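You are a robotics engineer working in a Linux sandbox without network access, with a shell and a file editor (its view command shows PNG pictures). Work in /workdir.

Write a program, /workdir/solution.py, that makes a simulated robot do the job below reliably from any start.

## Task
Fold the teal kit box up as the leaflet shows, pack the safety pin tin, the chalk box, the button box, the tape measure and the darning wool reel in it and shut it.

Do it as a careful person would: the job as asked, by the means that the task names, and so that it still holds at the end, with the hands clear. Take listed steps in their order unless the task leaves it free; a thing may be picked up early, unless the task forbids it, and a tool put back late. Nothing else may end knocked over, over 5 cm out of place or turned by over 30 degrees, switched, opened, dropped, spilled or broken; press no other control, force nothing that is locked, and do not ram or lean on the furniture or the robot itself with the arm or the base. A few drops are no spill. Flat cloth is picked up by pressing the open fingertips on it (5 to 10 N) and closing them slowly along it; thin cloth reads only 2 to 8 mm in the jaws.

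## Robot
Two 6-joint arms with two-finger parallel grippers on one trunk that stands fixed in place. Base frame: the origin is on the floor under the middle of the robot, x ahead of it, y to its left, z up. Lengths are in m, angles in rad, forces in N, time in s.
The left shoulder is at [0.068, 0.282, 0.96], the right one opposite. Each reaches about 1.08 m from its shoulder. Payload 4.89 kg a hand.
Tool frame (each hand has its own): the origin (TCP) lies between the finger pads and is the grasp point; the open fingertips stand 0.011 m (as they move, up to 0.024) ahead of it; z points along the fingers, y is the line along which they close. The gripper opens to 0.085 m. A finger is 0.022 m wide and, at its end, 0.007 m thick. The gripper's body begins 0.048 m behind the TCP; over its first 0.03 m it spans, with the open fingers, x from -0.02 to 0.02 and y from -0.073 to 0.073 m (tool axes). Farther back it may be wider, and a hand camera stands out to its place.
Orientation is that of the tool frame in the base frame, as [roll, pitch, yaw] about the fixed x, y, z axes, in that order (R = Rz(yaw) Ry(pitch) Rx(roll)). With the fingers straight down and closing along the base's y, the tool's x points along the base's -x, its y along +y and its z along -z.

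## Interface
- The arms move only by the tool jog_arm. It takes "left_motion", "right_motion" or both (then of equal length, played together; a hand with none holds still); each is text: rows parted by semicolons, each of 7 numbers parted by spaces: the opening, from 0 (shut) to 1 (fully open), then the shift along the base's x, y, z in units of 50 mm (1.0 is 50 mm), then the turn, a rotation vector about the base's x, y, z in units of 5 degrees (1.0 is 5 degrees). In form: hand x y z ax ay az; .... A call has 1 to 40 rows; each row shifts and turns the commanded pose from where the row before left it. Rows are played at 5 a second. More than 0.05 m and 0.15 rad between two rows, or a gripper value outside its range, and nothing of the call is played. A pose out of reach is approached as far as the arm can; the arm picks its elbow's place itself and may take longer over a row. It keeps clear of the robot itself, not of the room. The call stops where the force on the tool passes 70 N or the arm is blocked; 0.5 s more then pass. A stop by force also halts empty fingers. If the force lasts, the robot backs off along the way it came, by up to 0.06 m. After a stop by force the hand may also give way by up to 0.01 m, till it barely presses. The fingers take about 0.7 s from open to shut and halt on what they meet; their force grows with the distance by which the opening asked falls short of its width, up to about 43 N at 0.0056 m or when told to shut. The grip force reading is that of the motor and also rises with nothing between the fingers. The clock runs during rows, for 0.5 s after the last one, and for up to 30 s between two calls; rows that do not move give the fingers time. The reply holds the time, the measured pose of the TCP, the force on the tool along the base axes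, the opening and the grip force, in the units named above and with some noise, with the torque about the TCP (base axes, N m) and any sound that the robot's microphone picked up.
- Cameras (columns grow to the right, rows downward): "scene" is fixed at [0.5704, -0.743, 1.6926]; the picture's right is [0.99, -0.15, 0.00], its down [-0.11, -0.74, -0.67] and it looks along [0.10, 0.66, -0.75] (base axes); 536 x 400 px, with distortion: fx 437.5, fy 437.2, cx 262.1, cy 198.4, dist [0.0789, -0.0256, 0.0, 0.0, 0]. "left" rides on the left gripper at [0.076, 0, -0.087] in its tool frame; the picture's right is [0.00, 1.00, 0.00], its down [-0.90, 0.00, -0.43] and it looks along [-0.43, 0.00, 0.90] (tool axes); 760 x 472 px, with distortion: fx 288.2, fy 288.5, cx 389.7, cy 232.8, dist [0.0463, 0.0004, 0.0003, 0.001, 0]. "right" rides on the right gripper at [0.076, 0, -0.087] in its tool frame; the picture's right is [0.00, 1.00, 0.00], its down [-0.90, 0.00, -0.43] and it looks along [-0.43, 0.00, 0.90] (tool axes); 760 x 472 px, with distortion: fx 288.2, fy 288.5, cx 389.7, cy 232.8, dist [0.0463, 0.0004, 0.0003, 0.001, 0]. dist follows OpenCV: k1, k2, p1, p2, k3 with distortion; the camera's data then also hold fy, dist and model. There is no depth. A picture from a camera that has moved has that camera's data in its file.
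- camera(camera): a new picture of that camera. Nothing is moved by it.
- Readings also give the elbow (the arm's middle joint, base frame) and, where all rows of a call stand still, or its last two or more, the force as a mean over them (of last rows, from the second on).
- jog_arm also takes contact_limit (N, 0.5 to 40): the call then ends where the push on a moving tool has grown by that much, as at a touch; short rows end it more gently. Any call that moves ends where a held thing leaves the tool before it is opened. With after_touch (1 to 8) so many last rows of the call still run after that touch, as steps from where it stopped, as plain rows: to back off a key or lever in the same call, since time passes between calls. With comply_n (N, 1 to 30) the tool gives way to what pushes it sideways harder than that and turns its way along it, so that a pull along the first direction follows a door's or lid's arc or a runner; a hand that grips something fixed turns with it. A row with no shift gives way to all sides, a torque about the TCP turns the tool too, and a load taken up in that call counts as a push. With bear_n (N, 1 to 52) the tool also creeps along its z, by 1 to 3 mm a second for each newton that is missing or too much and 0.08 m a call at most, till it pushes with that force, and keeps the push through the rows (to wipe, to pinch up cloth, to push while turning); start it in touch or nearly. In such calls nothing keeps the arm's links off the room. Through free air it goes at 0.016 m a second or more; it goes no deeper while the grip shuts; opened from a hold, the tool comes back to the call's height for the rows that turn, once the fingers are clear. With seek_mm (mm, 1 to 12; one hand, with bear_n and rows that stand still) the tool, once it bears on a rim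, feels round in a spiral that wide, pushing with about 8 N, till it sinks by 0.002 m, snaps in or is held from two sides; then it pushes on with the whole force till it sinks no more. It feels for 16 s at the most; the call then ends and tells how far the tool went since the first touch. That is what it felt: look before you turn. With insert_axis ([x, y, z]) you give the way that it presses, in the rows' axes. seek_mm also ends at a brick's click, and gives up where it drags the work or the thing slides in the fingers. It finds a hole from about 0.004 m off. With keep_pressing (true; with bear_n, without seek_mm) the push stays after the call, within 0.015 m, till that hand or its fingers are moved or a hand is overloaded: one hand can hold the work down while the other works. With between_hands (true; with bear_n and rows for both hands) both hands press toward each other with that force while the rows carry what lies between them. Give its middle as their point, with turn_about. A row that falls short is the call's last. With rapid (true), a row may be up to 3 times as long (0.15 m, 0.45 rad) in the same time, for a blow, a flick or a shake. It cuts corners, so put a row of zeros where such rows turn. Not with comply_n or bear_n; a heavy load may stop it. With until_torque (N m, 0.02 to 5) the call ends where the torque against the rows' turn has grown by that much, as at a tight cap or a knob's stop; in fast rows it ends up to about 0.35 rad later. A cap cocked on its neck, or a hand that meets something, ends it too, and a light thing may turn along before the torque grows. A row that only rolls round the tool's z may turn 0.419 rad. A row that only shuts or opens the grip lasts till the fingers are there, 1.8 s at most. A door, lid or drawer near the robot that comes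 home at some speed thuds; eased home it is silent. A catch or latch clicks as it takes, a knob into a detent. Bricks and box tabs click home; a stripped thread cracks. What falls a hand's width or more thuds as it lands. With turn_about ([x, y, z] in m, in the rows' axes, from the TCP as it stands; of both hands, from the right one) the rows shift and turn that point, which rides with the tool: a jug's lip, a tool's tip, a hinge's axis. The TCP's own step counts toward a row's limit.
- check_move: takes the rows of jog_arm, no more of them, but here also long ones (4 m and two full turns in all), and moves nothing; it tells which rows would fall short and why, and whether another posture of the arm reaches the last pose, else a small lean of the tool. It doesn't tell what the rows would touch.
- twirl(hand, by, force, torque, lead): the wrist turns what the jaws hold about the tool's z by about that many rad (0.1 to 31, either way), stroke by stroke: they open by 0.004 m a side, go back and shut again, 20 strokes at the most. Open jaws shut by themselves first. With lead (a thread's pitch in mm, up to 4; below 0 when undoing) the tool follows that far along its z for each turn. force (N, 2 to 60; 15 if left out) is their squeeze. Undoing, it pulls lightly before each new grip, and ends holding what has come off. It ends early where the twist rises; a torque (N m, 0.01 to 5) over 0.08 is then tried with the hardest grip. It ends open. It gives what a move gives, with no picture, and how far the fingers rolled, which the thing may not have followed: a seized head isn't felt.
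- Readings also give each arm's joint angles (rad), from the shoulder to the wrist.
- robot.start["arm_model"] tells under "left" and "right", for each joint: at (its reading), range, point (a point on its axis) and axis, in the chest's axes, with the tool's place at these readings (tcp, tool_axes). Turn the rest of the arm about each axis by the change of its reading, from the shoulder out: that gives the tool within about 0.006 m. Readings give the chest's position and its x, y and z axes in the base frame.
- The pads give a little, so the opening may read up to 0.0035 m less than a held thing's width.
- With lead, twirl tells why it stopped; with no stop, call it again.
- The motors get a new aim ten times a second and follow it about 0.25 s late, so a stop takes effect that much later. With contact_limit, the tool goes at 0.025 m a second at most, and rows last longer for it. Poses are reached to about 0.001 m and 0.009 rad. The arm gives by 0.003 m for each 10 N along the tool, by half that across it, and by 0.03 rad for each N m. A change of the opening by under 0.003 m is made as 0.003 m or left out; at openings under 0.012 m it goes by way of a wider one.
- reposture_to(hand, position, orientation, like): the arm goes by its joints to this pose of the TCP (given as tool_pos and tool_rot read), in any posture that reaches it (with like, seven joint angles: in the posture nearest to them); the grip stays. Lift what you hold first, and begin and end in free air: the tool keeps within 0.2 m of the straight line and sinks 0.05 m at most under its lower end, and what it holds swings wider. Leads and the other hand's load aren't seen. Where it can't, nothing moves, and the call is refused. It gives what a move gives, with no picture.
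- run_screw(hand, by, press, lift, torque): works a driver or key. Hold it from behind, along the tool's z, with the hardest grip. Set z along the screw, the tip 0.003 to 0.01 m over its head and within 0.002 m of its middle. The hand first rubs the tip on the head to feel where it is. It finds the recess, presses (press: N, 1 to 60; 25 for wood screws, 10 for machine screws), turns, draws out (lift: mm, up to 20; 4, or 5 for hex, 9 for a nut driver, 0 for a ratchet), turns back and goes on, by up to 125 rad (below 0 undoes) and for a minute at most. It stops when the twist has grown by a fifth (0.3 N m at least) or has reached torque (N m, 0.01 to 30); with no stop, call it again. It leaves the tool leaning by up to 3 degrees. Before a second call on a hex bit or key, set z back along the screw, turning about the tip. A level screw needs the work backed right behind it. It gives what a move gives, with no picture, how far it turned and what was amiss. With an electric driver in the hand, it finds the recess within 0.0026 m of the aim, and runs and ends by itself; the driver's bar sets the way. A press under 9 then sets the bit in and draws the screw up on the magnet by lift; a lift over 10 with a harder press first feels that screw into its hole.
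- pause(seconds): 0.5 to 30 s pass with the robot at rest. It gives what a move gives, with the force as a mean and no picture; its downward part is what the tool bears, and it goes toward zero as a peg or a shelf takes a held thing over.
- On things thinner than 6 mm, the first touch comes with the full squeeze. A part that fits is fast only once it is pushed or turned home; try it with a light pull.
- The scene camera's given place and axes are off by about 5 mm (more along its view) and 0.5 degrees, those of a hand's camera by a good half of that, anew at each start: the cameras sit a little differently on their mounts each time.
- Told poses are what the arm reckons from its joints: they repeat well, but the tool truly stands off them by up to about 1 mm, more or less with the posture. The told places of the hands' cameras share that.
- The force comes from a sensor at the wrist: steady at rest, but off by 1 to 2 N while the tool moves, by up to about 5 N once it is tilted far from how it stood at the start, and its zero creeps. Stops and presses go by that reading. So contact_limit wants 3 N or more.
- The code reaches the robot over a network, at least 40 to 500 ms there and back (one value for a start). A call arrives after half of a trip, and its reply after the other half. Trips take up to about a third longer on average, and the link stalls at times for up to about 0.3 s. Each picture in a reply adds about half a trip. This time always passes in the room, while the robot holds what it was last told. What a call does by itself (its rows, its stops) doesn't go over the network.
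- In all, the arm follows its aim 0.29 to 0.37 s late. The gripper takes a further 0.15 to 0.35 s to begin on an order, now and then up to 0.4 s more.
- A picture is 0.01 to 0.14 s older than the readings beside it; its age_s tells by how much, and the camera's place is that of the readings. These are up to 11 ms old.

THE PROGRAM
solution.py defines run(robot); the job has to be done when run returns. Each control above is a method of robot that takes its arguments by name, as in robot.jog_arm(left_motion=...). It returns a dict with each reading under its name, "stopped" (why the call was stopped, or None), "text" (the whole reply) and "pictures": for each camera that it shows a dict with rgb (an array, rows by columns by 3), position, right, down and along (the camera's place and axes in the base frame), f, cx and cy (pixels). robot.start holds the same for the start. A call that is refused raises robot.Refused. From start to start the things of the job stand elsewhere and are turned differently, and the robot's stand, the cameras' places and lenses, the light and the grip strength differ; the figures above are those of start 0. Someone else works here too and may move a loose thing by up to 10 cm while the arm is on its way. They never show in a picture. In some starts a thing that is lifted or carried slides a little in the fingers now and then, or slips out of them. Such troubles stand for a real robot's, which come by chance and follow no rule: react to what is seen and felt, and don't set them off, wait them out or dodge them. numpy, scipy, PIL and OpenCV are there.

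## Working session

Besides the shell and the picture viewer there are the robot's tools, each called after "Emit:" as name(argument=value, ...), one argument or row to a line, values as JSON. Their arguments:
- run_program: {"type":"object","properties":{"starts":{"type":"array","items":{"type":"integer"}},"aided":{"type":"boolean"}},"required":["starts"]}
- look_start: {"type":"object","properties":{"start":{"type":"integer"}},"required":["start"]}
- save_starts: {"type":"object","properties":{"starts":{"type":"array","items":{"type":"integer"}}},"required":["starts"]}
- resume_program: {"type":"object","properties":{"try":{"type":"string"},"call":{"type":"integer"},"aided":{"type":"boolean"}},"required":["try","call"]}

Start 0 reads:
time: 0.0
left_tool_pos: [0.5481, 0.3139, 1.1807]
left_tool_rot: [-3.141, -0.002, 3.14]
left_contact_force: [0.0, 0.0, 0.0]
left_ft_torque: [0.0, 0.0, 0.0]
left_width: 0.085
left_finger_force: 0.0
left_joint angles: [-0.058, -0.021, 0.0, 1.496, 1.473, 1.571, -0.059]
left_elbow: [0.052, 0.4119, 1.3849]
right_tool_pos: [0.5405, -0.1471, 1.1574]
right_tool_rot: [-3.14, 0.0, -3.14]
right_contact_force: [0.0, 0.0, 0.0]
right_ft_torque: [0.0, 0.0, 0.0]
right_width: 0.085
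right_finger_force: 0.1
right_joint angles: [0.272, 0.106, 0.0, 1.422, 1.527, 1.573, 0.271]
right_elbow: [0.1011, -0.401, 1.383]
chest position: [-0.0001, 0.0, 0.9599]
chest axes: [[1.0, -0.0004, 0.0], [0.0004, 1.0, 0.0], [0.0, 0.0, 1.0]]
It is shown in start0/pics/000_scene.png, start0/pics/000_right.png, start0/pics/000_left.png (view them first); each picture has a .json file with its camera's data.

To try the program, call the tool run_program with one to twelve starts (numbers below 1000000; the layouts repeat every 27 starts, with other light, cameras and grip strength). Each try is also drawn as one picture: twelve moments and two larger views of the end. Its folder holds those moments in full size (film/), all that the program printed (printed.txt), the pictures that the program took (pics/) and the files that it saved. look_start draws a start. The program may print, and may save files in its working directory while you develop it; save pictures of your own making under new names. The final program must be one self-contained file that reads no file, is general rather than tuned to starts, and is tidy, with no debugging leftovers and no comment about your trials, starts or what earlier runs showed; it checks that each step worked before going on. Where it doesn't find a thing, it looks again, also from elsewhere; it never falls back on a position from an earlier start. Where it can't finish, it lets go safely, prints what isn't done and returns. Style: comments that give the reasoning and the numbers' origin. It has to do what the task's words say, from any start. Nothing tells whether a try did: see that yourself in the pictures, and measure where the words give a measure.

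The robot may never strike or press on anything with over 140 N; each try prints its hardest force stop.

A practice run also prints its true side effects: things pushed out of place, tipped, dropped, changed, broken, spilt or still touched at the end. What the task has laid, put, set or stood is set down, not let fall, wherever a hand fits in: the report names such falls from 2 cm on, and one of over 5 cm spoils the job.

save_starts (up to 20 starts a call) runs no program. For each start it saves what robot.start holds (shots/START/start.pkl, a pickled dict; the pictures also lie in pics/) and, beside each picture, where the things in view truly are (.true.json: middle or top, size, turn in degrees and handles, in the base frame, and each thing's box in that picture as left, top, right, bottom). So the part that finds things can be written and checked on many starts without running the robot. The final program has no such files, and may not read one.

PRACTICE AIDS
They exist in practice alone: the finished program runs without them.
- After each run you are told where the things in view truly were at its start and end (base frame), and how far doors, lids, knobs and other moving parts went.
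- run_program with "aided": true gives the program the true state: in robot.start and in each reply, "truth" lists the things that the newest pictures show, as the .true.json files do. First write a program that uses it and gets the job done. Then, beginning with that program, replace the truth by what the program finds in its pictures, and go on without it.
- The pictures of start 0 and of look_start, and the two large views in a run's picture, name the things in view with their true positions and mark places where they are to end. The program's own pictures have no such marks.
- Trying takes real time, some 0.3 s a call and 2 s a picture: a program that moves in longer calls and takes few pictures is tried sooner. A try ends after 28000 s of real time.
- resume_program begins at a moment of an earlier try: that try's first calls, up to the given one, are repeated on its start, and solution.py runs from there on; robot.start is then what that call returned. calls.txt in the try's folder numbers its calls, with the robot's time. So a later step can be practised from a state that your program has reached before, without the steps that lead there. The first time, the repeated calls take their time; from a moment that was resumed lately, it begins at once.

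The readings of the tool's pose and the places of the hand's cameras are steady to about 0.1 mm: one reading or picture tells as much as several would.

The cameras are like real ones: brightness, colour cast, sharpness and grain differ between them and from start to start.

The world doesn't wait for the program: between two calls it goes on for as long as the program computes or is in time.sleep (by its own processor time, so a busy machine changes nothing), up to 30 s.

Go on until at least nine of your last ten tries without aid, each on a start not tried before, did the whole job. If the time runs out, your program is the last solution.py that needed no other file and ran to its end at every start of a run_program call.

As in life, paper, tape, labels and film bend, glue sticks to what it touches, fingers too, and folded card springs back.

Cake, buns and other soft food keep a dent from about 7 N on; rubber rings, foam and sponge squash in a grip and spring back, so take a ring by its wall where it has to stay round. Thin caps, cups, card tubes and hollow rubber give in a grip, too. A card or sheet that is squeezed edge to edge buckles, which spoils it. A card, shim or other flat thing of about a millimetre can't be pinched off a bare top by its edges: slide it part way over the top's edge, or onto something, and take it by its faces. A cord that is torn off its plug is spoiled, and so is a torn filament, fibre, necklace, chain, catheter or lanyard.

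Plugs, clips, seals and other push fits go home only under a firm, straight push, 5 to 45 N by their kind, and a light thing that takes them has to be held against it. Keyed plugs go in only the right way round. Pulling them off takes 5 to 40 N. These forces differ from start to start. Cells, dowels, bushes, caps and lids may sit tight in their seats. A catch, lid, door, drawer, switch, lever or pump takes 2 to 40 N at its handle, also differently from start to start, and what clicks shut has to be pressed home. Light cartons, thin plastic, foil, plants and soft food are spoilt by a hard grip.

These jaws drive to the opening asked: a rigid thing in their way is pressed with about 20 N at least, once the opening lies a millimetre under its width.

```bash
cd /workdir; ls -laR . | head -50; cat start0/pics/*.json; nproc; free -g; python3 -c "import numpy, scipy, cv2, PIL; print(numpy.__version__, scipy.__version__, cv2.__version__, PIL.__version__)"; pip list 2>/dev/null
```

```text
.:
total 16
drwxr-xr-x  4 agent agent 4096 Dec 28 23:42 .
drwxr-xr-x 22 root  root  4096 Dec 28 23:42 ..
drwxr-xr-x  2 agent agent 4096 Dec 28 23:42 pics
drwxr-xr-x  3 agent agent 4096 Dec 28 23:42 start0

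./pics:
total 8
drwxr-xr-x 2 agent agent 4096 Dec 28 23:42 .
drwxr-xr-x 4 agent agent 4096 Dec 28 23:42 ..

./start0:
total 12
drwxr-xr-x 3 agent agent 4096 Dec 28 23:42 .
drwxr-xr-x 4 agent agent 4096 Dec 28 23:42 ..
drwxr-xr-x 2 agent agent 4096 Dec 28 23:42 pics

./start0/pics:
total 1376
drwxr-xr-x 2 agent agent   4096 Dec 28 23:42 .
drwxr-xr-x 3 agent agent   4096 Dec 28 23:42 ..
-rw-r--r-- 1 agent agent    272 Jan  1  1970 000_left.json
-rw-r--r-- 1 agent agent 463823 Jan  1  1970 000_left.png
-rw-r--r-- 1 agent agent    271 Jan  1  1970 000_right.json
-rw-r--r-- 1 agent agent 528649 Jan  1  1970 000_right.png
-rw-r--r-- 1 agent agent    270 Jan  1  1970 000_scene.json
-rw-r--r-- 1 agent agent 387329 Jan  1  1970 000_scene.png
{"position": [0.4713, 0.313, 1.2672], "right": [0.0011, 1.0, -0.0011], "down": [0.9037, -0.0005, 0.4281], "along": [0.4281, -0.0015, -0.9037], "f": 288.2, "cx": 389.7, "cy": 232.8, "fy": 288.5, "dist": [0.0463, 0.0004, 0.0003, 0.001, 0], "model": "radial", "age_s": 0.024}{"position": [0.463, -0.1471, 1.2436], "right": [-0.0014, 1.0, -0.0026], "down": [0.9033, 0.0023, 0.429], "along": [0.429, -0.0017, -0.9033], "f": 288.2, "cx": 389.7, "cy": 232.8, "fy": 288.5, "dist": [0.0463, 0.0004, 0.0003, 0.001, 0], "model": "radial", "age_s": 0.056}{"position": [0.5704, -0.743, 1.6926], "right": [0.9884, -0.1517, 0.0], "down": [-0.1131, -0.7368, -0.6666], "along": [0.1011, 0.6589, -0.7454], "f": 437.5, "cx": 262.1, "cy": 198.4, "fy": 437.2, "dist": [0.0789, -0.0256, 0.0, 0.0, 0], "model": "radial", "age_s": 0.097}2
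               total        used        free      shared  buff/cache   available
Mem:               3           0           3           0           0           3
Swap:              0           0           0
2.3.5 1.16.1 4.12.0 12.3.0
```

View /workdir/start0/pics/000_scene.png

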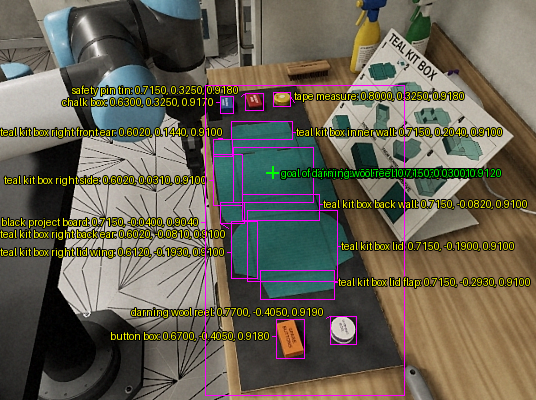

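View /workdir/start0/pics/000_right.png

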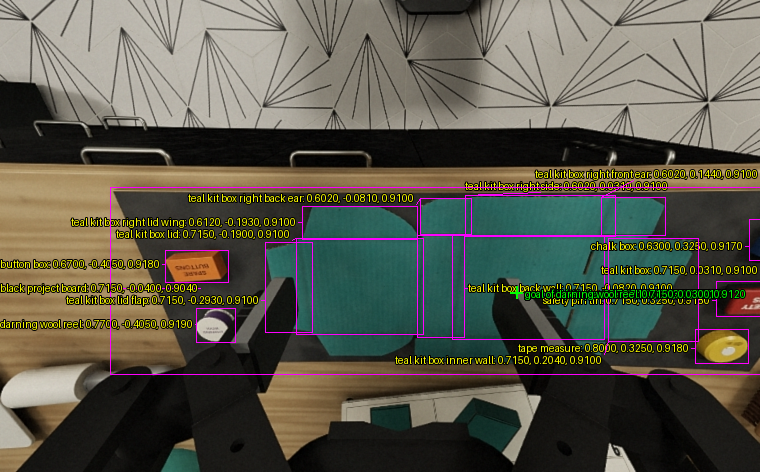

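View /workdir/start0/pics/000_left.png

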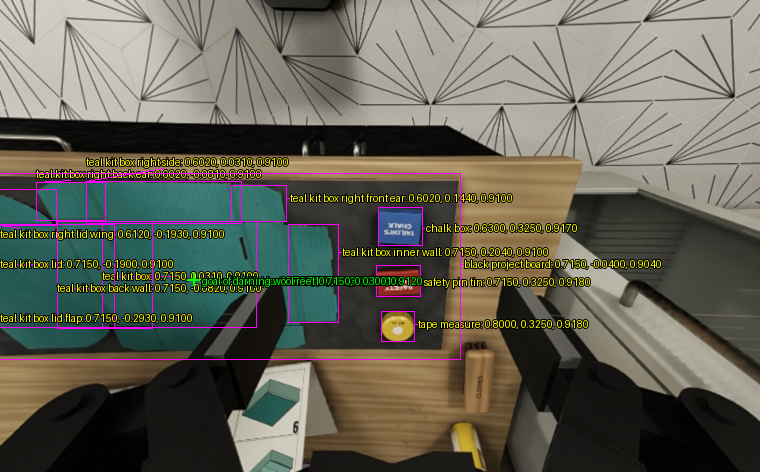

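Emit:
save_starts(
  starts=[0,1,2,3,4,5,6,7,8,9,10,11,12,13,14,15,16,17,18,19],
)

```text
shots/0: start.pkl, pics/000_scene.true.json, pics/000_right.true.json, pics/000_left.true.json
shots/1: start.pkl, pics/000_scene.true.json, pics/000_right.true.json, pics/000_left.true.json
shots/2: start.pkl, pics/000_scene.true.json, pics/000_right.true.json, pics/000_left.true.json
shots/3: start.pkl, pics/000_scene.true.json, pics/000_right.true.json, pics/000_left.true.json
shots/4: start.pkl, pics/000_scene.true.json, pics/000_right.true.json, pics/000_left.true.json
shots/5: start.pkl, pics/000_scene.true.json, pics/000_right.true.json, pics/000_left.true.json
shots/6: start.pkl, pics/000_scene.true.json, pics/000_right.true.json, pics/000_left.true.json
shots/7: start.pkl, pics/000_scene.true.json, pics/000_right.true.json, pics/000_left.true.json
shots/8: start.pkl, pics/000_scene.true.json, pics/000_right.true.json, pics/000_left.true.json
shots/9: start.pkl, pics/000_scene.true.json, pics/000_right.true.json, pics/000_left.true.json
shots/10: start.pkl, pics/000_scene.true.json, pics/000_right.true.json, pics/000_left.true.json
shots/11: start.pkl, pics/000_scene.true.json, pics/000_right.true.json, pics/000_left.true.json
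shots/12: start.pkl, pics/000_scene.true.json, pics/000_right.true.json, pics/000_left.true.json
shots/13: start.pkl, pics/000_scene.true.json, pics/000_right.true.json, pics/000_left.true.json
shots/14: start.pkl, pics/000_scene.true.json, pics/000_right.true.json, pics/000_left.true.json
shots/15: start.pkl, pics/000_scene.true.json, pics/000_right.true.json, pics/000_left.true.json
shots/16: start.pkl, pics/000_scene.true.json, pics/000_right.true.json, pics/000_left.true.json
shots/17: start.pkl, pics/000_scene.true.json, pics/000_right.true.json, pics/000_left.true.json
shots/18: start.pkl, pics/000_scene.true.json, pics/000_right.true.json, pics/000_left.true.json
shots/19: start.pkl, pics/000_scene.true.json, pics/000_right.true.json, pics/000_left.true.json
```

Emit:
save_starts(
  starts=[20,21,22,23,24,25,26],
)

```text
shots/20: start.pkl, pics/000_scene.true.json, pics/000_right.true.json, pics/000_left.true.json
shots/21: start.pkl, pics/000_scene.true.json, pics/000_right.true.json, pics/000_left.true.json
shots/22: start.pkl, pics/000_scene.true.json, pics/000_right.true.json, pics/000_left.true.json
shots/23: start.pkl, pics/000_scene.true.json, pics/000_right.true.json, pics/000_left.true.json
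shots/24: start.pkl, pics/000_scene.true.json, pics/000_right.true.json, pics/000_left.true.json
shots/25: start.pkl, pics/000_scene.true.json, pics/000_right.true.json, pics/000_left.true.json
shots/26: start.pkl, pics/000_scene.true.json, pics/000_right.true.json, pics/000_left.true.json
```

```bash
cd /workdir; ls shots/0 shots/0/pics; cat shots/0/pics/000_scene.true.json; echo; cat shots/0/pics/000_right.true.json; echo; python3 -c "
import pickle
d=pickle.load(open('shots/0/start.pkl','rb'))
for k,v in d.items():
    if k=='pictures':
        for c,p in v.items(): print(c,{a:(b if a!='rgb' else b.shape) for a,b in p.items()})
    else: print(k,':',v)
"
```

```text
shots/0:
pics
start.pkl

shots/0/pics:
000_left.json
000_left.png
000_left.true.json
000_right.json
000_right.png
000_right.true.json
000_scene.json
000_scene.png
000_scene.true.json
{"time_s": 0.0, "things": [{"name": "teal kit box", "centre": [0.715, 0.031, 0.91], "size": [0.173, 0.173, 0.003], "yaw": 180.0, "tilt": 0, "foot_top_z": [0.909, 0.912], "box": [233, 147, 313, 202]}, {"name": "safety pin tin", "centre": [0.715, 0.325, 0.918], "size": [0.06, 0.04, 0.018], "yaw": -86.0, "tilt": 0, "foot_top_z": [0.909, 0.927], "box": [245, 93, 263, 110]}, {"name": "teal kit box inside", "top": [0.715, 0.03, 0.912], "size": [0.146, 0.136], "yaw": 180.0}, {"name": "chalk box", "centre": [0.63, 0.325, 0.917], "size": [0.054, 0.044, 0.017], "yaw": -93.0, "tilt": 0, "foot_top_z": [0.909, 0.926], "box": [220, 96, 233, 113]}, {"name": "button box", "centre": [0.67, -0.405, 0.918], "size": [0.06, 0.034, 0.018], "yaw": -85.0, "tilt": 0, "foot_top_z": [0.909, 0.927], "box": [276, 319, 304, 358]}, {"name": "tape measure", "centre": [0.8, 0.325, 0.918], "size": [0.05, 0.05, 0.018], "yaw": -90.0, "tilt": 0, "foot_top_z": [0.909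, 0.927], "box": [273, 92, 290, 106]}, {"name": "darning wool reel", "centre": [0.77, -0.405, 0.919], "size": [0.044, 0.044, 0.02], "yaw": -90.0, "tilt": 0, "foot_top_z": [0.909, 0.929], "box": [330, 316, 356, 344]}, {"name": "teal kit box right lid wing", "centre": [0.612, -0.193, 0.91], "handles": [[0.596, -0.206, 0.91]], "moves": "turns", "axis": [0.0, 1.0, 0.0], "pivot": [0.633, -0.19, 0.91], "now": 0.0, "shut_open": [90.0, 0.0], "box": [231, 221, 257, 278]}, {"name": "teal kit box right back ear", "centre": [0.602, -0.081, 0.91], "handles": [[0.606, -0.104, 0.91]], "moves": "turns", "axis": [-1.0, 0.0, 0.0], "pivot": [0.601, -0.052, 0.91], "now": 0.0, "shut_open": [90.0, 0.0], "box": [220, 202, 244, 223]}, {"name": "teal kit box lid", "centre": [0.715, -0.19, 0.91], "moves": "turns", "axis": [-1.0, 0.0, 0.0], "pivot": [0.715, -0.108, 0.91], "now": 0.0, "shut_open": [90.0, 0.0], "box": [247, 210, 337, 281]}, {"name": "teal kit box back wall", "centre": [0.715, -0.082, 0.91], "moves": "turns", "axis": [-1.0, 0.0, 0.0], "pivot": [0.715, -0.055, 0.91], "now": -0.0, "shut_open": [90.0, 0.0], "box": [242, 194, 319, 220]}, {"name": "teal kit box right side", "centre": [0.602, 0.031, 0.91], "moves": "turns", "axis": [0.0, 1.0, 0.0], "pivot": [0.629, 0.031, 0.91], "now": -0.0, "shut_open": [90.0, 0.0], "box": [213, 154, 242, 205]}, {"name": "teal kit box right front ear", "centre": [0.602, 0.144, 0.91], "handles": [[0.606, 0.167, 0.91]], "moves": "turns", "axis": [1.0, 0.0, 0.0], "pivot": [0.601, 0.115, 0.91], "now": -0.0, "shut_open": [90.0, 0.0], "box": [213, 139, 232, 156]}, {"name": "black project board", "centre": [0.715, -0.04, 0.904], "size": [0.88, 0.29, 0.009], "yaw": -90.0, "tilt": 0, "foot_top_z": [0.9, 0.909], "box": [205, 85, 404, 395]}, {"name": "teal kit box lid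 flap", "centre": [0.715, -0.293, 0.91], "handles": [[0.715, -0.308, 0.91]], "moves": "turns", "axis": [-1.0, 0.0, 0.0], "pivot": [0.715, -0.271, 0.91], "now": 0.0, "shut_open": [90.0, 0.0], "box": [260, 270, 334, 299]}, {"name": "teal kit box inner wall", "centre": [0.715, 0.204, 0.91], "handles": [[0.715, 0.222, 0.91]], "moves": "turns", "axis": [1.0, 0.0, 0.0], "pivot": [0.715, 0.178, 0.91], "now": -0.0, "shut_open": [90.0, 0.0], "box": [231, 121, 292, 139]}]}
{"time_s": 0.0, "things": [{"name": "teal kit box", "centre": [0.715, 0.031, 0.91], "size": [0.173, 0.173, 0.003], "yaw": 180.0, "tilt": 0, "foot_top_z": [0.909, 0.912], "box": [452, 235, 604, 339]}, {"name": "safety pin tin", "centre": [0.715, 0.325, 0.918], "size": [0.06, 0.04, 0.018], "yaw": -86.0, "tilt": 0, "foot_top_z": [0.909, 0.927], "box": [716, 281, 796, 316]}, {"name": "teal kit box inside", "top": [0.715, 0.03, 0.912], "size": [0.146, 0.136], "yaw": 180.0}, {"name": "chalk box", "centre": [0.63, 0.325, 0.917], "size": [0.054, 0.044, 0.017], "yaw": -93.0, "tilt": 0, "foot_top_z": [0.909, 0.926], "box": [749, 219, 798, 260]}, {"name": "button box", "centre": [0.67, -0.405, 0.918], "size": [0.06, 0.034, 0.018], "yaw": -85.0, "tilt": 0, "foot_top_z": [0.909, 0.927], "box": [165, 250, 228, 282]}, {"name": "tape measure", "centre": [0.8, 0.325, 0.918], "size": [0.05, 0.05, 0.018], "yaw": -90.0, "tilt": 0, "foot_top_z": [0.909, 0.927], "box": [695, 329, 748, 363]}, {"name": "darning wool reel", "centre": [0.77, -0.405, 0.919], "size": [0.044, 0.044, 0.02], "yaw": -90.0, "tilt": 0, "foot_top_z": [0.909, 0.929], "box": [196, 308, 235, 342]}, {"name": "teal kit box right lid wing", "centre": [0.612, -0.193, 0.91], "handles": [[0.596, -0.206, 0.91]], "moves": "turns", "axis": [0.0, 1.0, 0.0], "pivot": [0.633, -0.19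, 0.91], "now": 0.0, "shut_open": [90.0, 0.0], "box": [302, 206, 417, 239]}, {"name": "teal kit box right back ear", "centre": [0.602, -0.081, 0.91], "handles": [[0.606, -0.104, 0.91]], "moves": "turns", "axis": [-1.0, 0.0, 0.0], "pivot": [0.601, -0.052, 0.91], "now": 0.0, "shut_open": [90.0, 0.0], "box": [420, 198, 471, 234]}, {"name": "teal kit box lid", "centre": [0.715, -0.19, 0.91], "moves": "turns", "axis": [-1.0, 0.0, 0.0], "pivot": [0.715, -0.108, 0.91], "now": 0.0, "shut_open": [90.0, 0.0], "box": [296, 238, 423, 334]}, {"name": "teal kit box back wall", "centre": [0.715, -0.082, 0.91], "moves": "turns", "axis": [-1.0, 0.0, 0.0], "pivot": [0.715, -0.055, 0.91], "now": -0.0, "shut_open": [90.0, 0.0], "box": [417, 235, 464, 337]}, {"name": "teal kit box right side", "centre": [0.602, 0.031, 0.91], "moves": "turns", "axis": [0.0, 1.0, 0.0], "pivot": [0.629, 0.031, 0.91], "now": -0.0, "shut_open": [90.0, 0.0], "box": [465, 195, 615, 236]}, {"name": "teal kit box right front ear", "centre": [0.602, 0.144, 0.91], "handles": [[0.606, 0.167, 0.91]], "moves": "turns", "axis": [1.0, 0.0, 0.0], "pivot": [0.601, 0.115, 0.91], "now": -0.0, "shut_open": [90.0, 0.0], "box": [601, 197, 665, 235]}, {"name": "black project board", "centre": [0.715, -0.04, 0.904], "size": [0.88, 0.29, 0.009], "yaw": -90.0, "tilt": 0, "foot_top_z": [0.9, 0.909], "box": [110, 187, 802, 374]}, {"name": "teal kit box lid flap", "centre": [0.715, -0.293, 0.91], "handles": [[0.715, -0.308, 0.91]], "moves": "turns", "axis": [-1.0, 0.0, 0.0], "pivot": [0.715, -0.271, 0.91], "now": 0.0, "shut_open": [90.0, 0.0], "box": [265, 242, 312, 332]}, {"name": "teal kit box inner wall", "centre": [0.715, 0.204, 0.91], "handles": [[0.715, 0.222, 0.91]], "moves": "turns", "axis": [1.0, 0.0, 0.0], "pivot": [0.715, 0.178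, 0.91], "now": -0.0, "shut_open": [90.0, 0.0], "box": [608, 238, 698, 341]}]}
stopped : None
text : time: 0.0
left_tool_pos: [0.5481, 0.3139, 1.1807]
left_tool_rot: [-3.141, -0.002, 3.14]
left_contact_force: [0.0, 0.0, 0.0]
left_ft_torque: [0.0, 0.0, 0.0]
left_width: 0.085
left_finger_force: 0.0
left_joint angles: [-0.058, -0.021, 0.0, 1.496, 1.473, 1.571, -0.059]
left_elbow: [0.052, 0.4119, 1.3849]
right_tool_pos: [0.5405, -0.1471, 1.1574]
right_tool_rot: [-3.14, 0.0, -3.14]
right_contact_force: [0.0, 0.0, 0.0]
right_ft_torque: [0.0, 0.0, 0.0]
right_width: 0.085
right_finger_force: 0.1
right_joint angles: [0.272, 0.106, 0.0, 1.422, 1.527, 1.573, 0.271]
right_elbow: [0.1011, -0.401, 1.383]
chest position: [-0.0001, 0.0, 0.9599]
chest axes: [[1.0, -0.0004, 0.0], [0.0004, 1.0, 0.0], [0.0, 0.0, 1.0]]
time : 0.0
left_tool_pos : [0.5481, 0.3139, 1.1807]
left_tool_rot : [-3.141, -0.002, 3.14]
left_contact_force : [0.0, 0.0, 0.0]
left_ft_torque : [0.0, 0.0, 0.0]
left_width : 0.085
left_finger_force : 0.0
left_joint angles : [-0.058, -0.021, 0.0, 1.496, 1.473, 1.571, -0.059]
left_elbow : [0.052, 0.4119, 1.3849]
right_tool_pos : [0.5405, -0.1471, 1.1574]
right_tool_rot : [-3.14, 0.0, -3.14]
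right_contact_force : [0.0, 0.0, 0.0]
right_ft_torque : [0.0, 0.0, 0.0]
right_width : 0.085
right_finger_force : 0.1
right_joint angles : [0.272, 0.106, 0.0, 1.422, 1.527, 1.573, 0.271]
right_elbow : [0.1011, -0.401, 1.383]
chest position : [-0.0001, 0.0, 0.9599]
chest axes : [[1.0, -0.0004, 0.0], [0.0004, 1.0, 0.0], [0.0, 0.0, 1.0]]
scene {'position': array([ 0.5704, -0.743 ,  1.6926]), 'right': array([ 0.9884, -0.1517,  0.    ]), 'down': array([-0.1131, -0.7368, -0.6666]), 'along': array([ 0.1011,  0.6589, -0.7454]), 'f': 437.5, 'cx': 262.1, 'cy': 198.4, 'fy': 437.2, 'dist': array([ 0.0789, -0.0256,  0.    ,  0.    ,  0.    ]), 'model': 'radial', 'age_s': 0.097, 'rgb': (400, 536, 3)}
right {'position': array([ 0.463 , -0.1471,  1.2436]), 'right': array([-0.0014,  1.    , -0.0026]), 'down': array([0.9033, 0.0023, 0.429 ]), 'along': array([ 0.429 , -0.0017, -0.9033]), 'f': 288.2, 'cx': 389.7, 'cy': 232.8, 'fy': 288.5, 'dist': array([0.0463, 0.0004, 0.0003, 0.001 , 0.    ]), 'model': 'radial', 'age_s': 0.056, 'rgb': (472, 760, 3)}
left {'position': array([0.4713, 0.313 , 1.2672]), 'right': array([ 0.0011,  1.    , -0.0011]), 'down': array([ 9.037e-01, -5.000e-04,  4.281e-01]), 'along': array([ 0.4281, -0.0015, -0.9037]), 'f': 288.2, 'cx': 389.7, 'cy': 232.8, 'fy': 288.5, 'dist': array([0.0463, 0.0004, 0.0003, 0.001 , 0.    ]), 'model': 'radial', 'age_s': 0.024, 'rgb': (472, 760, 3)}
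arm_model : {'left': {'at': [-0.05794, -0.02112, 0.0, 1.4954, 1.47306, 1.57097, -0.05917], 'range': [[-2.96706, 2.96706], [-1.65806, 1.95477], [0.0, 0.0], [0.03491, 2.86234], [-1.15192, 4.76475], [-2.96706, 2.96706], [-3.05433, 3.05433]], 'point': [[0.06, 0.42, 0.0], [0.068, 0.2822, 0.0], [0.068, 0.2822, 0.0], [0.0515, 0.4125, 0.4249], [0.441, 0.4351, 0.4627], [0.4483, 0.3083, 0.4627], [0.5481, 0.3141, 0.3625]], 'axis': [[0.0, 0.0, -1.0], [-0.0579, 0.9983, 0.0], [0.0, 0.0, 0.0], [-0.0579, 0.9983, 0.0], [0.0579, -0.9983, 0.0], [0.9983, 0.0579, -0.0012], [0.0012, -0.0001, 1.0]], 'slides': [False, False, False, False, False, False, False], 'tcp': [0.5479, 0.3141, 0.2205], 'tool_axes': [[-1.0, 0.0012, 0.0012], [0.0012, 1.0, 0.0001], [-0.0012, 0.0001, -1.0]]}, 'right': {'at': [0.27245, 0.10577, 0.0, 1.42175, 1.52681, 1.57219, 0.27053], 'range': [[-2.96706, 2.96706], [-1.65806, 1.95477], [0.0, 0.0], [0.03491, 2.86234], [-1.15192, 4.76475], [-2.96706, 2.96706], [-3.05433, 3.05433]], 'point': [[0.06, -0.42, 0.0], [0.0229, -0.2871, 0.0], [0.0229, -0.2871, 0.0], [0.1013, -0.4012, 0.4226], [0.4785, -0.2958, 0.4396], [0.4443, -0.1735, 0.4396], [0.5406, -0.1467, 0.3395]], 'axis': [[0.0, 0.0, 1.0], [-0.2691, 0.9631, 0.0], [0.0, 0.0, 0.0], [-0.2691, 0.9631, 0.0], [0.2691, -0.9631, 0.0], [-0.9631, -0.2691, 0.0008], [-0.0004, -0.0016, -1.0]], 'slides': [False, False, False, False, False, False, False], 'tcp': [0.5406, -0.147, 0.1975], 'tool_axes': [[-1.0, -0.0019, 0.0004], [-0.0019, 1.0, -0.0016], [-0.0004, -0.0016, -1.0]]}}
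```

```bash
cd /workdir; mkdir -p v; python3 -c "
from PIL import Image
ims=[Image.open(f'shots/{i}/pics/000_scene.png') for i in range(12)]
W,H=536,400
m=Image.new('RGB',(W*4,H*3))
for i,im in enumerate(ims): m.paste(im,((i%4)*W,(i//4)*H))
m.save('v/m0.png')
"
```

```text
(no output)
```

View /workdir/v/m0.png

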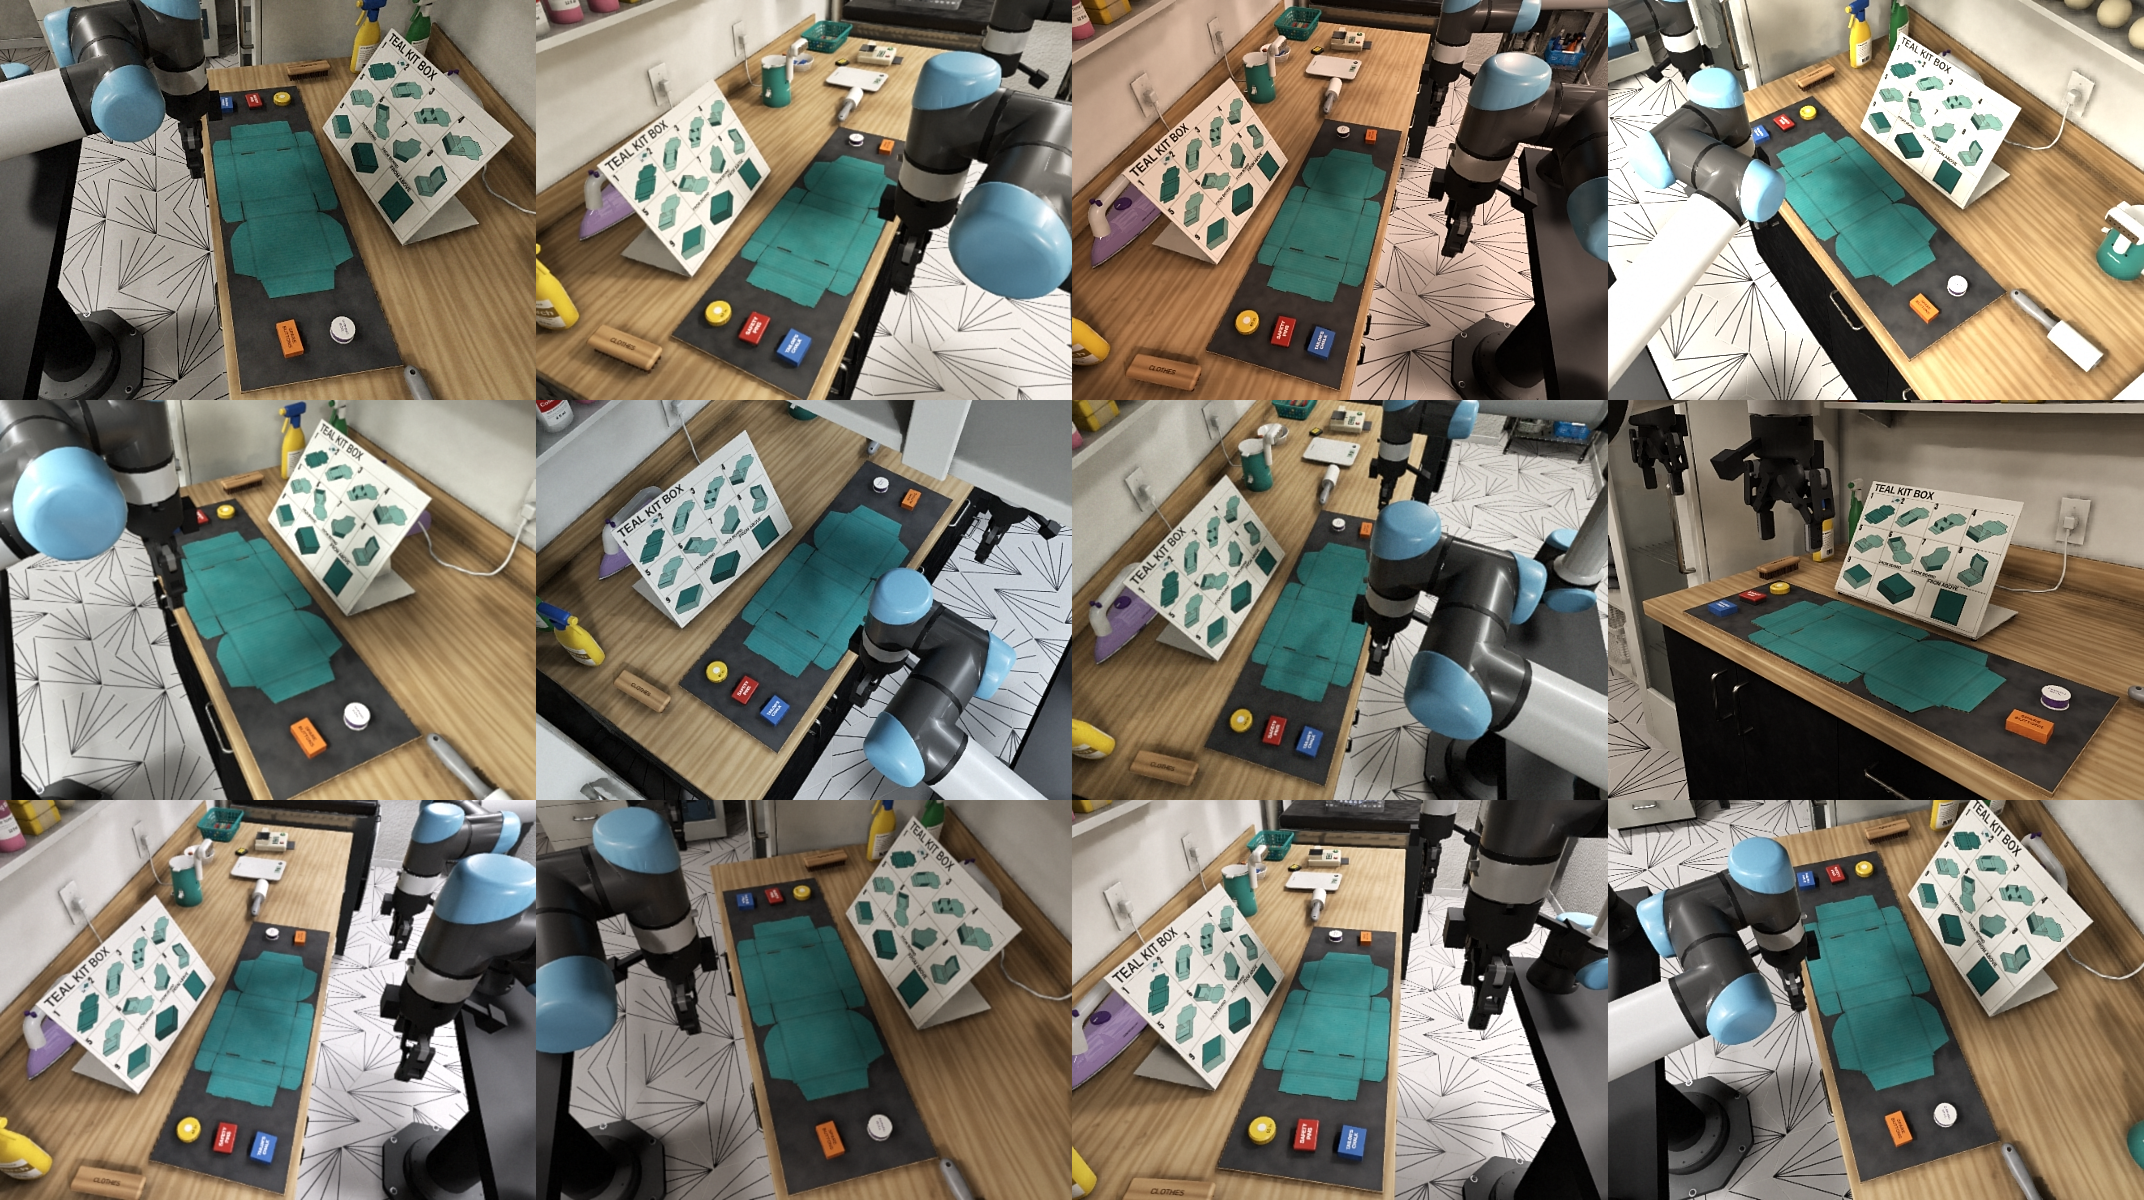

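```bash
cd /workdir; cat > t_rng.py <<'E'
import json,pickle,numpy as np
allp={}
for s in range(27):
    th={}
    for c in ['scene','left','right']:
        for t in json.load(open(f'shots/{s}/pics/000_{c}.true.json'))['things']:
            th[t['name']]=t
    d=pickle.load(open(f'shots/{s}/start.pkl','rb'))
    b=th['teal kit box']
    print(s,'box',b['centre'],b['yaw'],b['size'],'board',th['black project board']['centre'],th['black project board']['yaw'],'|',[ (np.round(np.array(th[n]['centre'])-b['centre'],3)[:2].tolist(),th[n]['yaw']) if n in th else None for n in ['safety pin tin','chalk box','button box','tape measure','darning wool reel']])
    for n,t in th.items(): allp.setdefault(n,(s,t))
for n,(s,t) in allp.items(): print(s,t)
E
python3 t_rng.py
```

```text
0 box [0.715, 0.031, 0.91] 180.0 [0.173, 0.173, 0.003] board [0.715, -0.04, 0.904] -90.0 | [([0.0, 0.294], -86.0), ([-0.085, 0.294], -93.0), ([-0.045, -0.436], -85.0), ([0.085, 0.294], -90.0), ([0.055, -0.436], -90.0)]Traceback (most recent call last):
  File "/workdir/t_rng.py", line 10, in <module>
    print(s,'box',b['centre'],b['yaw'],b['size'],'board',th['black project board']['centre'],th['black project board']['yaw'],'|',[ (np.round(np.array(th[n]['centre'])-b['centre'],3)[:2].tolist(),th[n]['yaw']) if n in th else None for n in ['safety pin tin','chalk box','button box','tape measure','darning wool reel']])
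                                                         ~~^^^^^^^^^^^^^^^^^^^^^^^
KeyError: 'black project board'
```

```bash
cd /workdir; cat > t_rng.py <<'E'
import json,pickle,numpy as np
allp={}
for s in range(27):
    th={}
    for c in ['scene','left','right']:
        for t in json.load(open(f'shots/{s}/pics/000_{c}.true.json'))['things']:
            th[t['name']]=t
    d=pickle.load(open(f'shots/{s}/start.pkl','rb'))
    b=th['teal kit box']
    a=np.radians(b['yaw']-180); R=np.array([[np.cos(a),np.sin(a)],[-np.sin(a),np.cos(a)]])
    print(s,b['centre'],b['yaw'],b['size'][0],'|',[ (np.round(R@(np.array(th[n]['centre'])-b['centre'])[:2],3).tolist(),round(th[n]['yaw']-b['yaw']+180)%360) if n in th else None for n in ['safety pin tin','chalk box','button box','tape measure','darning wool reel']], np.round(d['left_tool_pos'],2),np.round(d['right_tool_pos'],2))
    for n,t in th.items(): allp.setdefault(n,(s,t))
for n,(s,t) in allp.items():
    if s: print(s,t)
E
python3 t_rng.py
```

```text
0 [0.715, 0.031, 0.91] 180.0 0.173 | [([0.0, 0.294], 274), ([-0.085, 0.294], 267), ([-0.045, -0.436], 275), ([0.085, 0.294], 270), ([0.055, -0.436], 270)] [0.55 0.31 1.18] [ 0.54 -0.15  1.16]
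1 [0.765, -0.018, 0.91] 180.0 0.173 | [([0.0, 0.293], 274), ([-0.085, 0.293], 267), ([-0.045, -0.437], 275), ([0.085, 0.293], 270), ([0.055, -0.437], 270)] [0.52 0.21 1.16] [ 0.49 -0.27  1.16]
2 [0.765, 0.132, 0.91] 180.0 0.173 | [([0.0, 0.293], 274), ([-0.085, 0.293], 267), ([-0.045, -0.437], 275), ([0.085, 0.293], 270), ([0.055, -0.437], 270)] [0.48 0.28 1.19] [ 0.54 -0.16  1.14]
3 [0.765, 0.081, 0.91] 180.0 0.173 | [([0.0, 0.294], 274), ([-0.085, 0.294], 267), ([-0.045, -0.436], 275), ([0.085, 0.294], 270), ([0.055, -0.436], 270)] [0.54 0.33 1.16] [ 0.46 -0.11  1.22]
4 [0.715, 0.031, 0.91] 180.0 0.173 | [([0.0, 0.294], 274), ([-0.085, 0.294], 267), ([-0.045, -0.436], 275), ([0.085, 0.294], 270), ([0.055, -0.436], 270)] [0.48 0.29 1.14] [ 0.51 -0.23  1.2 ]
5 [0.765, 0.032, 0.91] 180.0 0.173 | [([0.0, 0.293], 274), ([-0.085, 0.293], 267), ([-0.045, -0.437], 275), ([0.085, 0.293], 270), ([0.055, -0.437], 270)] [0.5  0.26 1.23] [ 0.45 -0.14  1.21]
6 [0.715, 0.031, 0.91] 180.0 0.173 | [([0.0, 0.294], 274), ([-0.085, 0.294], 267), ([-0.045, -0.436], 275), ([0.085, 0.294], 270), ([0.055, -0.436], 270)] [0.52 0.21 1.2 ] [ 0.6  -0.27  1.14]
7 [0.715, 0.032, 0.91] 180.0 0.173 | [([0.0, 0.293], 274), ([-0.085, 0.293], 267), ([-0.045, -0.437], 275), ([0.085, 0.293], 270), ([0.055, -0.437], 270)] [0.5  0.26 1.22] [ 0.46 -0.13  1.2 ]
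8 [0.765, 0.082, 0.91] 180.0 0.173 | [([0.0, 0.293], 274), ([-0.085, 0.293], 267), ([-0.045, -0.437], 275), ([0.085, 0.293], 270), ([0.055, -0.437], 270)] [0.48 0.29 1.23] [ 0.47 -0.09  1.15]
9 [0.765, 0.081, 0.91] 180.0 0.173 | [([0.0, 0.294], 274), ([-0.085, 0.294], 267), ([-0.045, -0.436], 275), ([0.085, 0.294], 270), ([0.055, -0.436], 270)] [0.54 0.37 1.15] [ 0.52 -0.2   1.2 ]
10 [0.715, 0.031, 0.91] 180.0 0.173 | [([0.0, 0.294], 274), ([-0.085, 0.294], 267), ([-0.045, -0.436], 275), ([0.085, 0.294], 270), ([0.055, -0.436], 270)] [0.48 0.29 1.24] [ 0.52 -0.21  1.2 ]
11 [0.715, 0.032, 0.91] 180.0 0.173 | [([0.0, 0.293], 274), ([-0.085, 0.293], 267), ([-0.045, -0.437], 275), ([0.085, 0.293], 270), ([0.055, -0.437], 270)] [0.49 0.28 1.24] [ 0.54 -0.16  1.14]
12 [0.715, 0.031, 0.91] 180.0 0.173 | [([0.0, 0.294], 274), ([-0.085, 0.294], 267), ([-0.045, -0.436], 275), ([0.085, 0.294], 270), ([0.055, -0.436], 270)] [0.5  0.24 1.19] [ 0.58 -0.18  1.15]
13 [0.715, 0.031, 0.91] 180.0 0.173 | [([0.0, 0.294], 274), ([-0.085, 0.294], 267), ([-0.045, -0.436], 275), ([0.085, 0.294], 270), ([0.055, -0.436], 270)] [0.51 0.24 1.19] [ 0.57 -0.26  1.15]
14 [0.765, -0.019, 0.91] 180.0 0.173 | [([0.0, 0.294], 274), ([-0.085, 0.294], 267), ([-0.045, -0.436], 275), ([0.085, 0.294], 270), ([0.055, -0.436], 270)] [0.52 0.2  1.19] [ 0.53 -0.18  1.19]
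15 [0.71, 0.046, 0.91] -180.0 0.173 | [([0.0, 0.293], 274), ([-0.085, 0.293], 267), ([-0.044, -0.437], 275), ([0.085, 0.293], 270), ([0.056, -0.437], 270)] [0.49 0.28 1.25] [ 0.54 -0.13  1.14]
16 [0.715, 0.031, 0.91] 180.0 0.173 | [([0.0, 0.294], 274), ([-0.085, 0.294], 267), ([-0.045, -0.436], 275), ([0.085, 0.294], 270), ([0.055, -0.436], 270)] [0.45 0.16 1.24] [ 0.59 -0.26  1.17]
17 [0.715, 0.032, 0.91] 180.0 0.173 | [([0.0, 0.293], 274), ([-0.085, 0.293], 267), ([-0.045, -0.437], 275), ([0.085, 0.293], 270), ([0.055, -0.437], 270)] [0.61 0.32 1.16] [ 0.44 -0.17  1.23]
18 [0.715, 0.031, 0.91] 180.0 0.173 | [([0.0, 0.294], 274), ([-0.085, 0.294], 267), ([-0.045, -0.436], 275), ([0.085, 0.294], 270), ([0.055, -0.436], 270)] [0.52 0.22 1.17] [ 0.51 -0.24  1.19]
19 [0.715, 0.031, 0.91] 180.0 0.173 | [([0.0, 0.294], 274), ([-0.085, 0.294], 267), ([-0.045, -0.436], 275), ([0.085, 0.294], 270), ([0.055, -0.436], 270)] [0.49 0.28 1.15] [ 0.54 -0.16  1.16]
20 [0.765, 0.132, 0.91] 180.0 0.173 | [([0.0, 0.293], 274), ([-0.085, 0.293], 267), ([-0.045, -0.437], 275), ([0.085, 0.293], 270), ([0.055, -0.437], 270)] [0.49 0.27 1.17] [ 0.55 -0.12  1.15]
21 [0.765, -0.019, 0.91] 180.0 0.173 | [([0.0, 0.294], 274), ([-0.085, 0.294], 267), ([-0.045, -0.436], 275), ([0.085, 0.294], 270), ([0.055, -0.436], 270)] [0.54 0.16 1.16] [ 0.45 -0.15  1.25]
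22 [0.815, 0.082, 0.91] 180.0 0.173 | [([0.0, 0.293], 274), ([-0.085, 0.293], 267), ([-0.045, -0.437], 275), ([0.085, 0.293], 270), ([0.055, -0.437], 270)] [0.48 0.29 1.25] [ 0.45 -0.14  1.19]
23 [0.763, -0.015, 0.91] 180.0 0.173 | [([0.001, 0.293], 274), ([-0.084, 0.293], 267), ([-0.048, -0.437], 275), ([0.086, 0.292], 270), ([0.052, -0.437], 270)] [0.52 0.21 1.2 ] [ 0.51 -0.22  1.22]
24 [0.715, 0.031, 0.91] 180.0 0.173 | [([0.0, 0.294], 274), ([-0.085, 0.294], 267), ([-0.045, -0.436], 275), ([0.085, 0.294], 270), ([0.055, -0.436], 270)] [0.49 0.28 1.23] [ 0.53 -0.19  1.15]
25 [0.714, 0.045, 0.91] 180.0 0.173 | [([0.001, 0.294], 274), ([-0.084, 0.294], 267), ([-0.047, -0.436], 275), ([0.086, 0.293], 270), ([0.053, -0.436], 270)] [0.56 0.27 1.18] [ 0.44 -0.18  1.23]
26 [0.715, 0.031, 0.91] 180.0 0.173 | [([0.0, 0.294], 274), ([-0.085, 0.294], 267), ([-0.045, -0.436], 275), ([0.085, 0.294], 270), ([0.055, -0.436], 270)] [0.5  0.25 1.21] [ 0.52 -0.22  1.18]
1 {'name': 'teal kit box wall top', 'centre': [0.765, 0.125, 0.91], 'moves': 'turns', 'axis': [1.0, 0.0, 0.0], 'pivot': [0.765, 0.121, 0.91], 'now': -0.0, 'shut_open': [90.0, 0.0], 'box': [632, 300, 682, 385]}
1 {'name': 'teal kit box front wall', 'centre': [0.765, 0.095, 0.91], 'moves': 'turns', 'axis': [1.0, 0.0, 0.0], 'pivot': [0.765, 0.068, 0.91], 'now': -0.0, 'shut_open': [90.0, 0.0], 'box': [606, 297, 679, 383]}
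6 {'name': 'teal kit box left lid wing', 'centre': [0.818, -0.193, 0.91], 'handles': [[0.834, -0.206, 0.91]], 'moves': 'turns', 'axis': [0.0, -1.0, 0.0], 'pivot': [0.797, -0.19, 0.91], 'now': 0.0, 'shut_open': [90.0, 0.0], 'box': [396, 311, 493, 336]}
15 {'name': 'teal kit box left back ear', 'centre': [0.824, -0.066, 0.91], 'handles': [[0.813, -0.089, 0.91]], 'moves': 'turns', 'axis': [-1.0, 0.0, 0.0], 'pivot': [0.824, -0.037, 0.91], 'now': 0.0, 'shut_open': [90.0, 0.0], 'box': [414, 342, 456, 368]}
17 {'name': 'teal kit box left front ear', 'centre': [0.828, 0.144, 0.91], 'handles': [[0.817, 0.167, 0.91]], 'moves': 'turns', 'axis': [1.0, 0.0, 0.0], 'pivot': [0.829, 0.115, 0.91], 'now': -0.0, 'shut_open': [90.0, 0.0]}
17 {'name': 'clothes brush', 'centre': [0.91, 0.46, 0.918], 'size': [0.14, 0.044, 0.036], 'yaw': -176.0, 'tilt': 0, 'foot_top_z': [0.9, 0.936], 'box': [693, 364, 749, 417]}
```

```bash
cd /workdir; cat > lib0.py <<'E'
import numpy as np, cv2, pickle
from scipy.spatial.transform import Rotation as Rot
def Rm(rpy): return Rot.from_euler('xyz', rpy).as_matrix()
def rv(v): return Rot.from_rotvec(v).as_matrix()
DOWN=np.array([[-1,0,0],[0,1,0],[0,0,-1.]])
class B:
    def __init__(s, robot):
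        s.r=robot; s.last=robot.start; s.op={'left':1.,'right':1.}
    def pose(s,h): return np.array(s.last[h+'_tool_pos']), Rm(s.last[h+'_tool_rot'])
    def move(s,h,p,R,op=None,step=0.03,**kw):
        p0,R0=s.pose(h)
        if op is not None: s.op[h]=op
        d=np.array(p)-p0; w=Rot.from_matrix(R@R0.T).as_rotvec()
        n=int(max(1,np.ceil(np.linalg.norm(d)/step),np.ceil(np.linalg.norm(w)/0.1)))
        row=' '.join('%.5f'%x for x in [s.op[h],*(d/n/0.05),*(np.degrees(w)/n/5)])
        while n>0:
            k=min(n,40); n-=k
            s.last=s.r.jog_arm(**{h+'_motion':';'.join([row]*k)},**kw)
        return s.last
E
cat > solution.py <<'E'
import sys; sys.path.insert(0,'/workdir')
E
cat lib0.py > solution.py; cat >> solution.py <<'E'
def run(robot):
    b=B(robot)
    r=b.move('right',[0.80,0.0,1.15],rv([0,-0.5,0])@DOWN); print(r['text']); print(r.keys(), r['pictures'].keys())
    r=robot.camera(camera='right'); print(r['text']); print(r.keys())
    for p in [[0.90,0.0,1.12],[0.90,-0.08,1.08],[0.90,0.08,1.08],[0.86,0.0,1.04]]:
        r=b.move('right',p,rv([0,-0.5,0])@DOWN); print(r['text'])
        robot.camera(camera='right')
    for p in [[0.715,-0.2,1.02],[0.715,-0.05,1.0],[0.715,0.13,1.0],[0.65,0.13,0.96],[0.80,0.13,0.96]]:
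        r=b.move('right',p,DOWN); print(r['text'])
        robot.camera(camera='right')
E
python3 - <<'E'
import numpy as np, json
c=json.load(open('/workdir/start0/pics/000_right.json'))
def ray(c,u,v): 
    d=np.array(c['along'])+np.array(c['right'])*(u-c['cx'])/c['f']+np.array(c['down'])*(v-c['cy'])/c['f']; return np.array(c['position']),d
for u,v in [(342,402),(565,387)]:
    o,d=ray(c,u,v); print(o+d*(0.91-o[2])/d[2])
E
```

```text
[ 0.95470988 -0.23209264  0.91      ]
[0.91322963 0.15312832 0.91      ]
```

```bash
cd /workdir; sed -i 's/\[\[0.90,0.0,1.12\],\[0.90,-0.08,1.08\],\[0.90,0.08,1.08\],\[0.86,0.0,1.04\]\]/[[0.92,-0.04,1.12],[0.92,-0.12,1.08],[0.91,0.04,1.08],[0.88,-0.04,1.03]]/' solution.py
```

```text
(no output)
```

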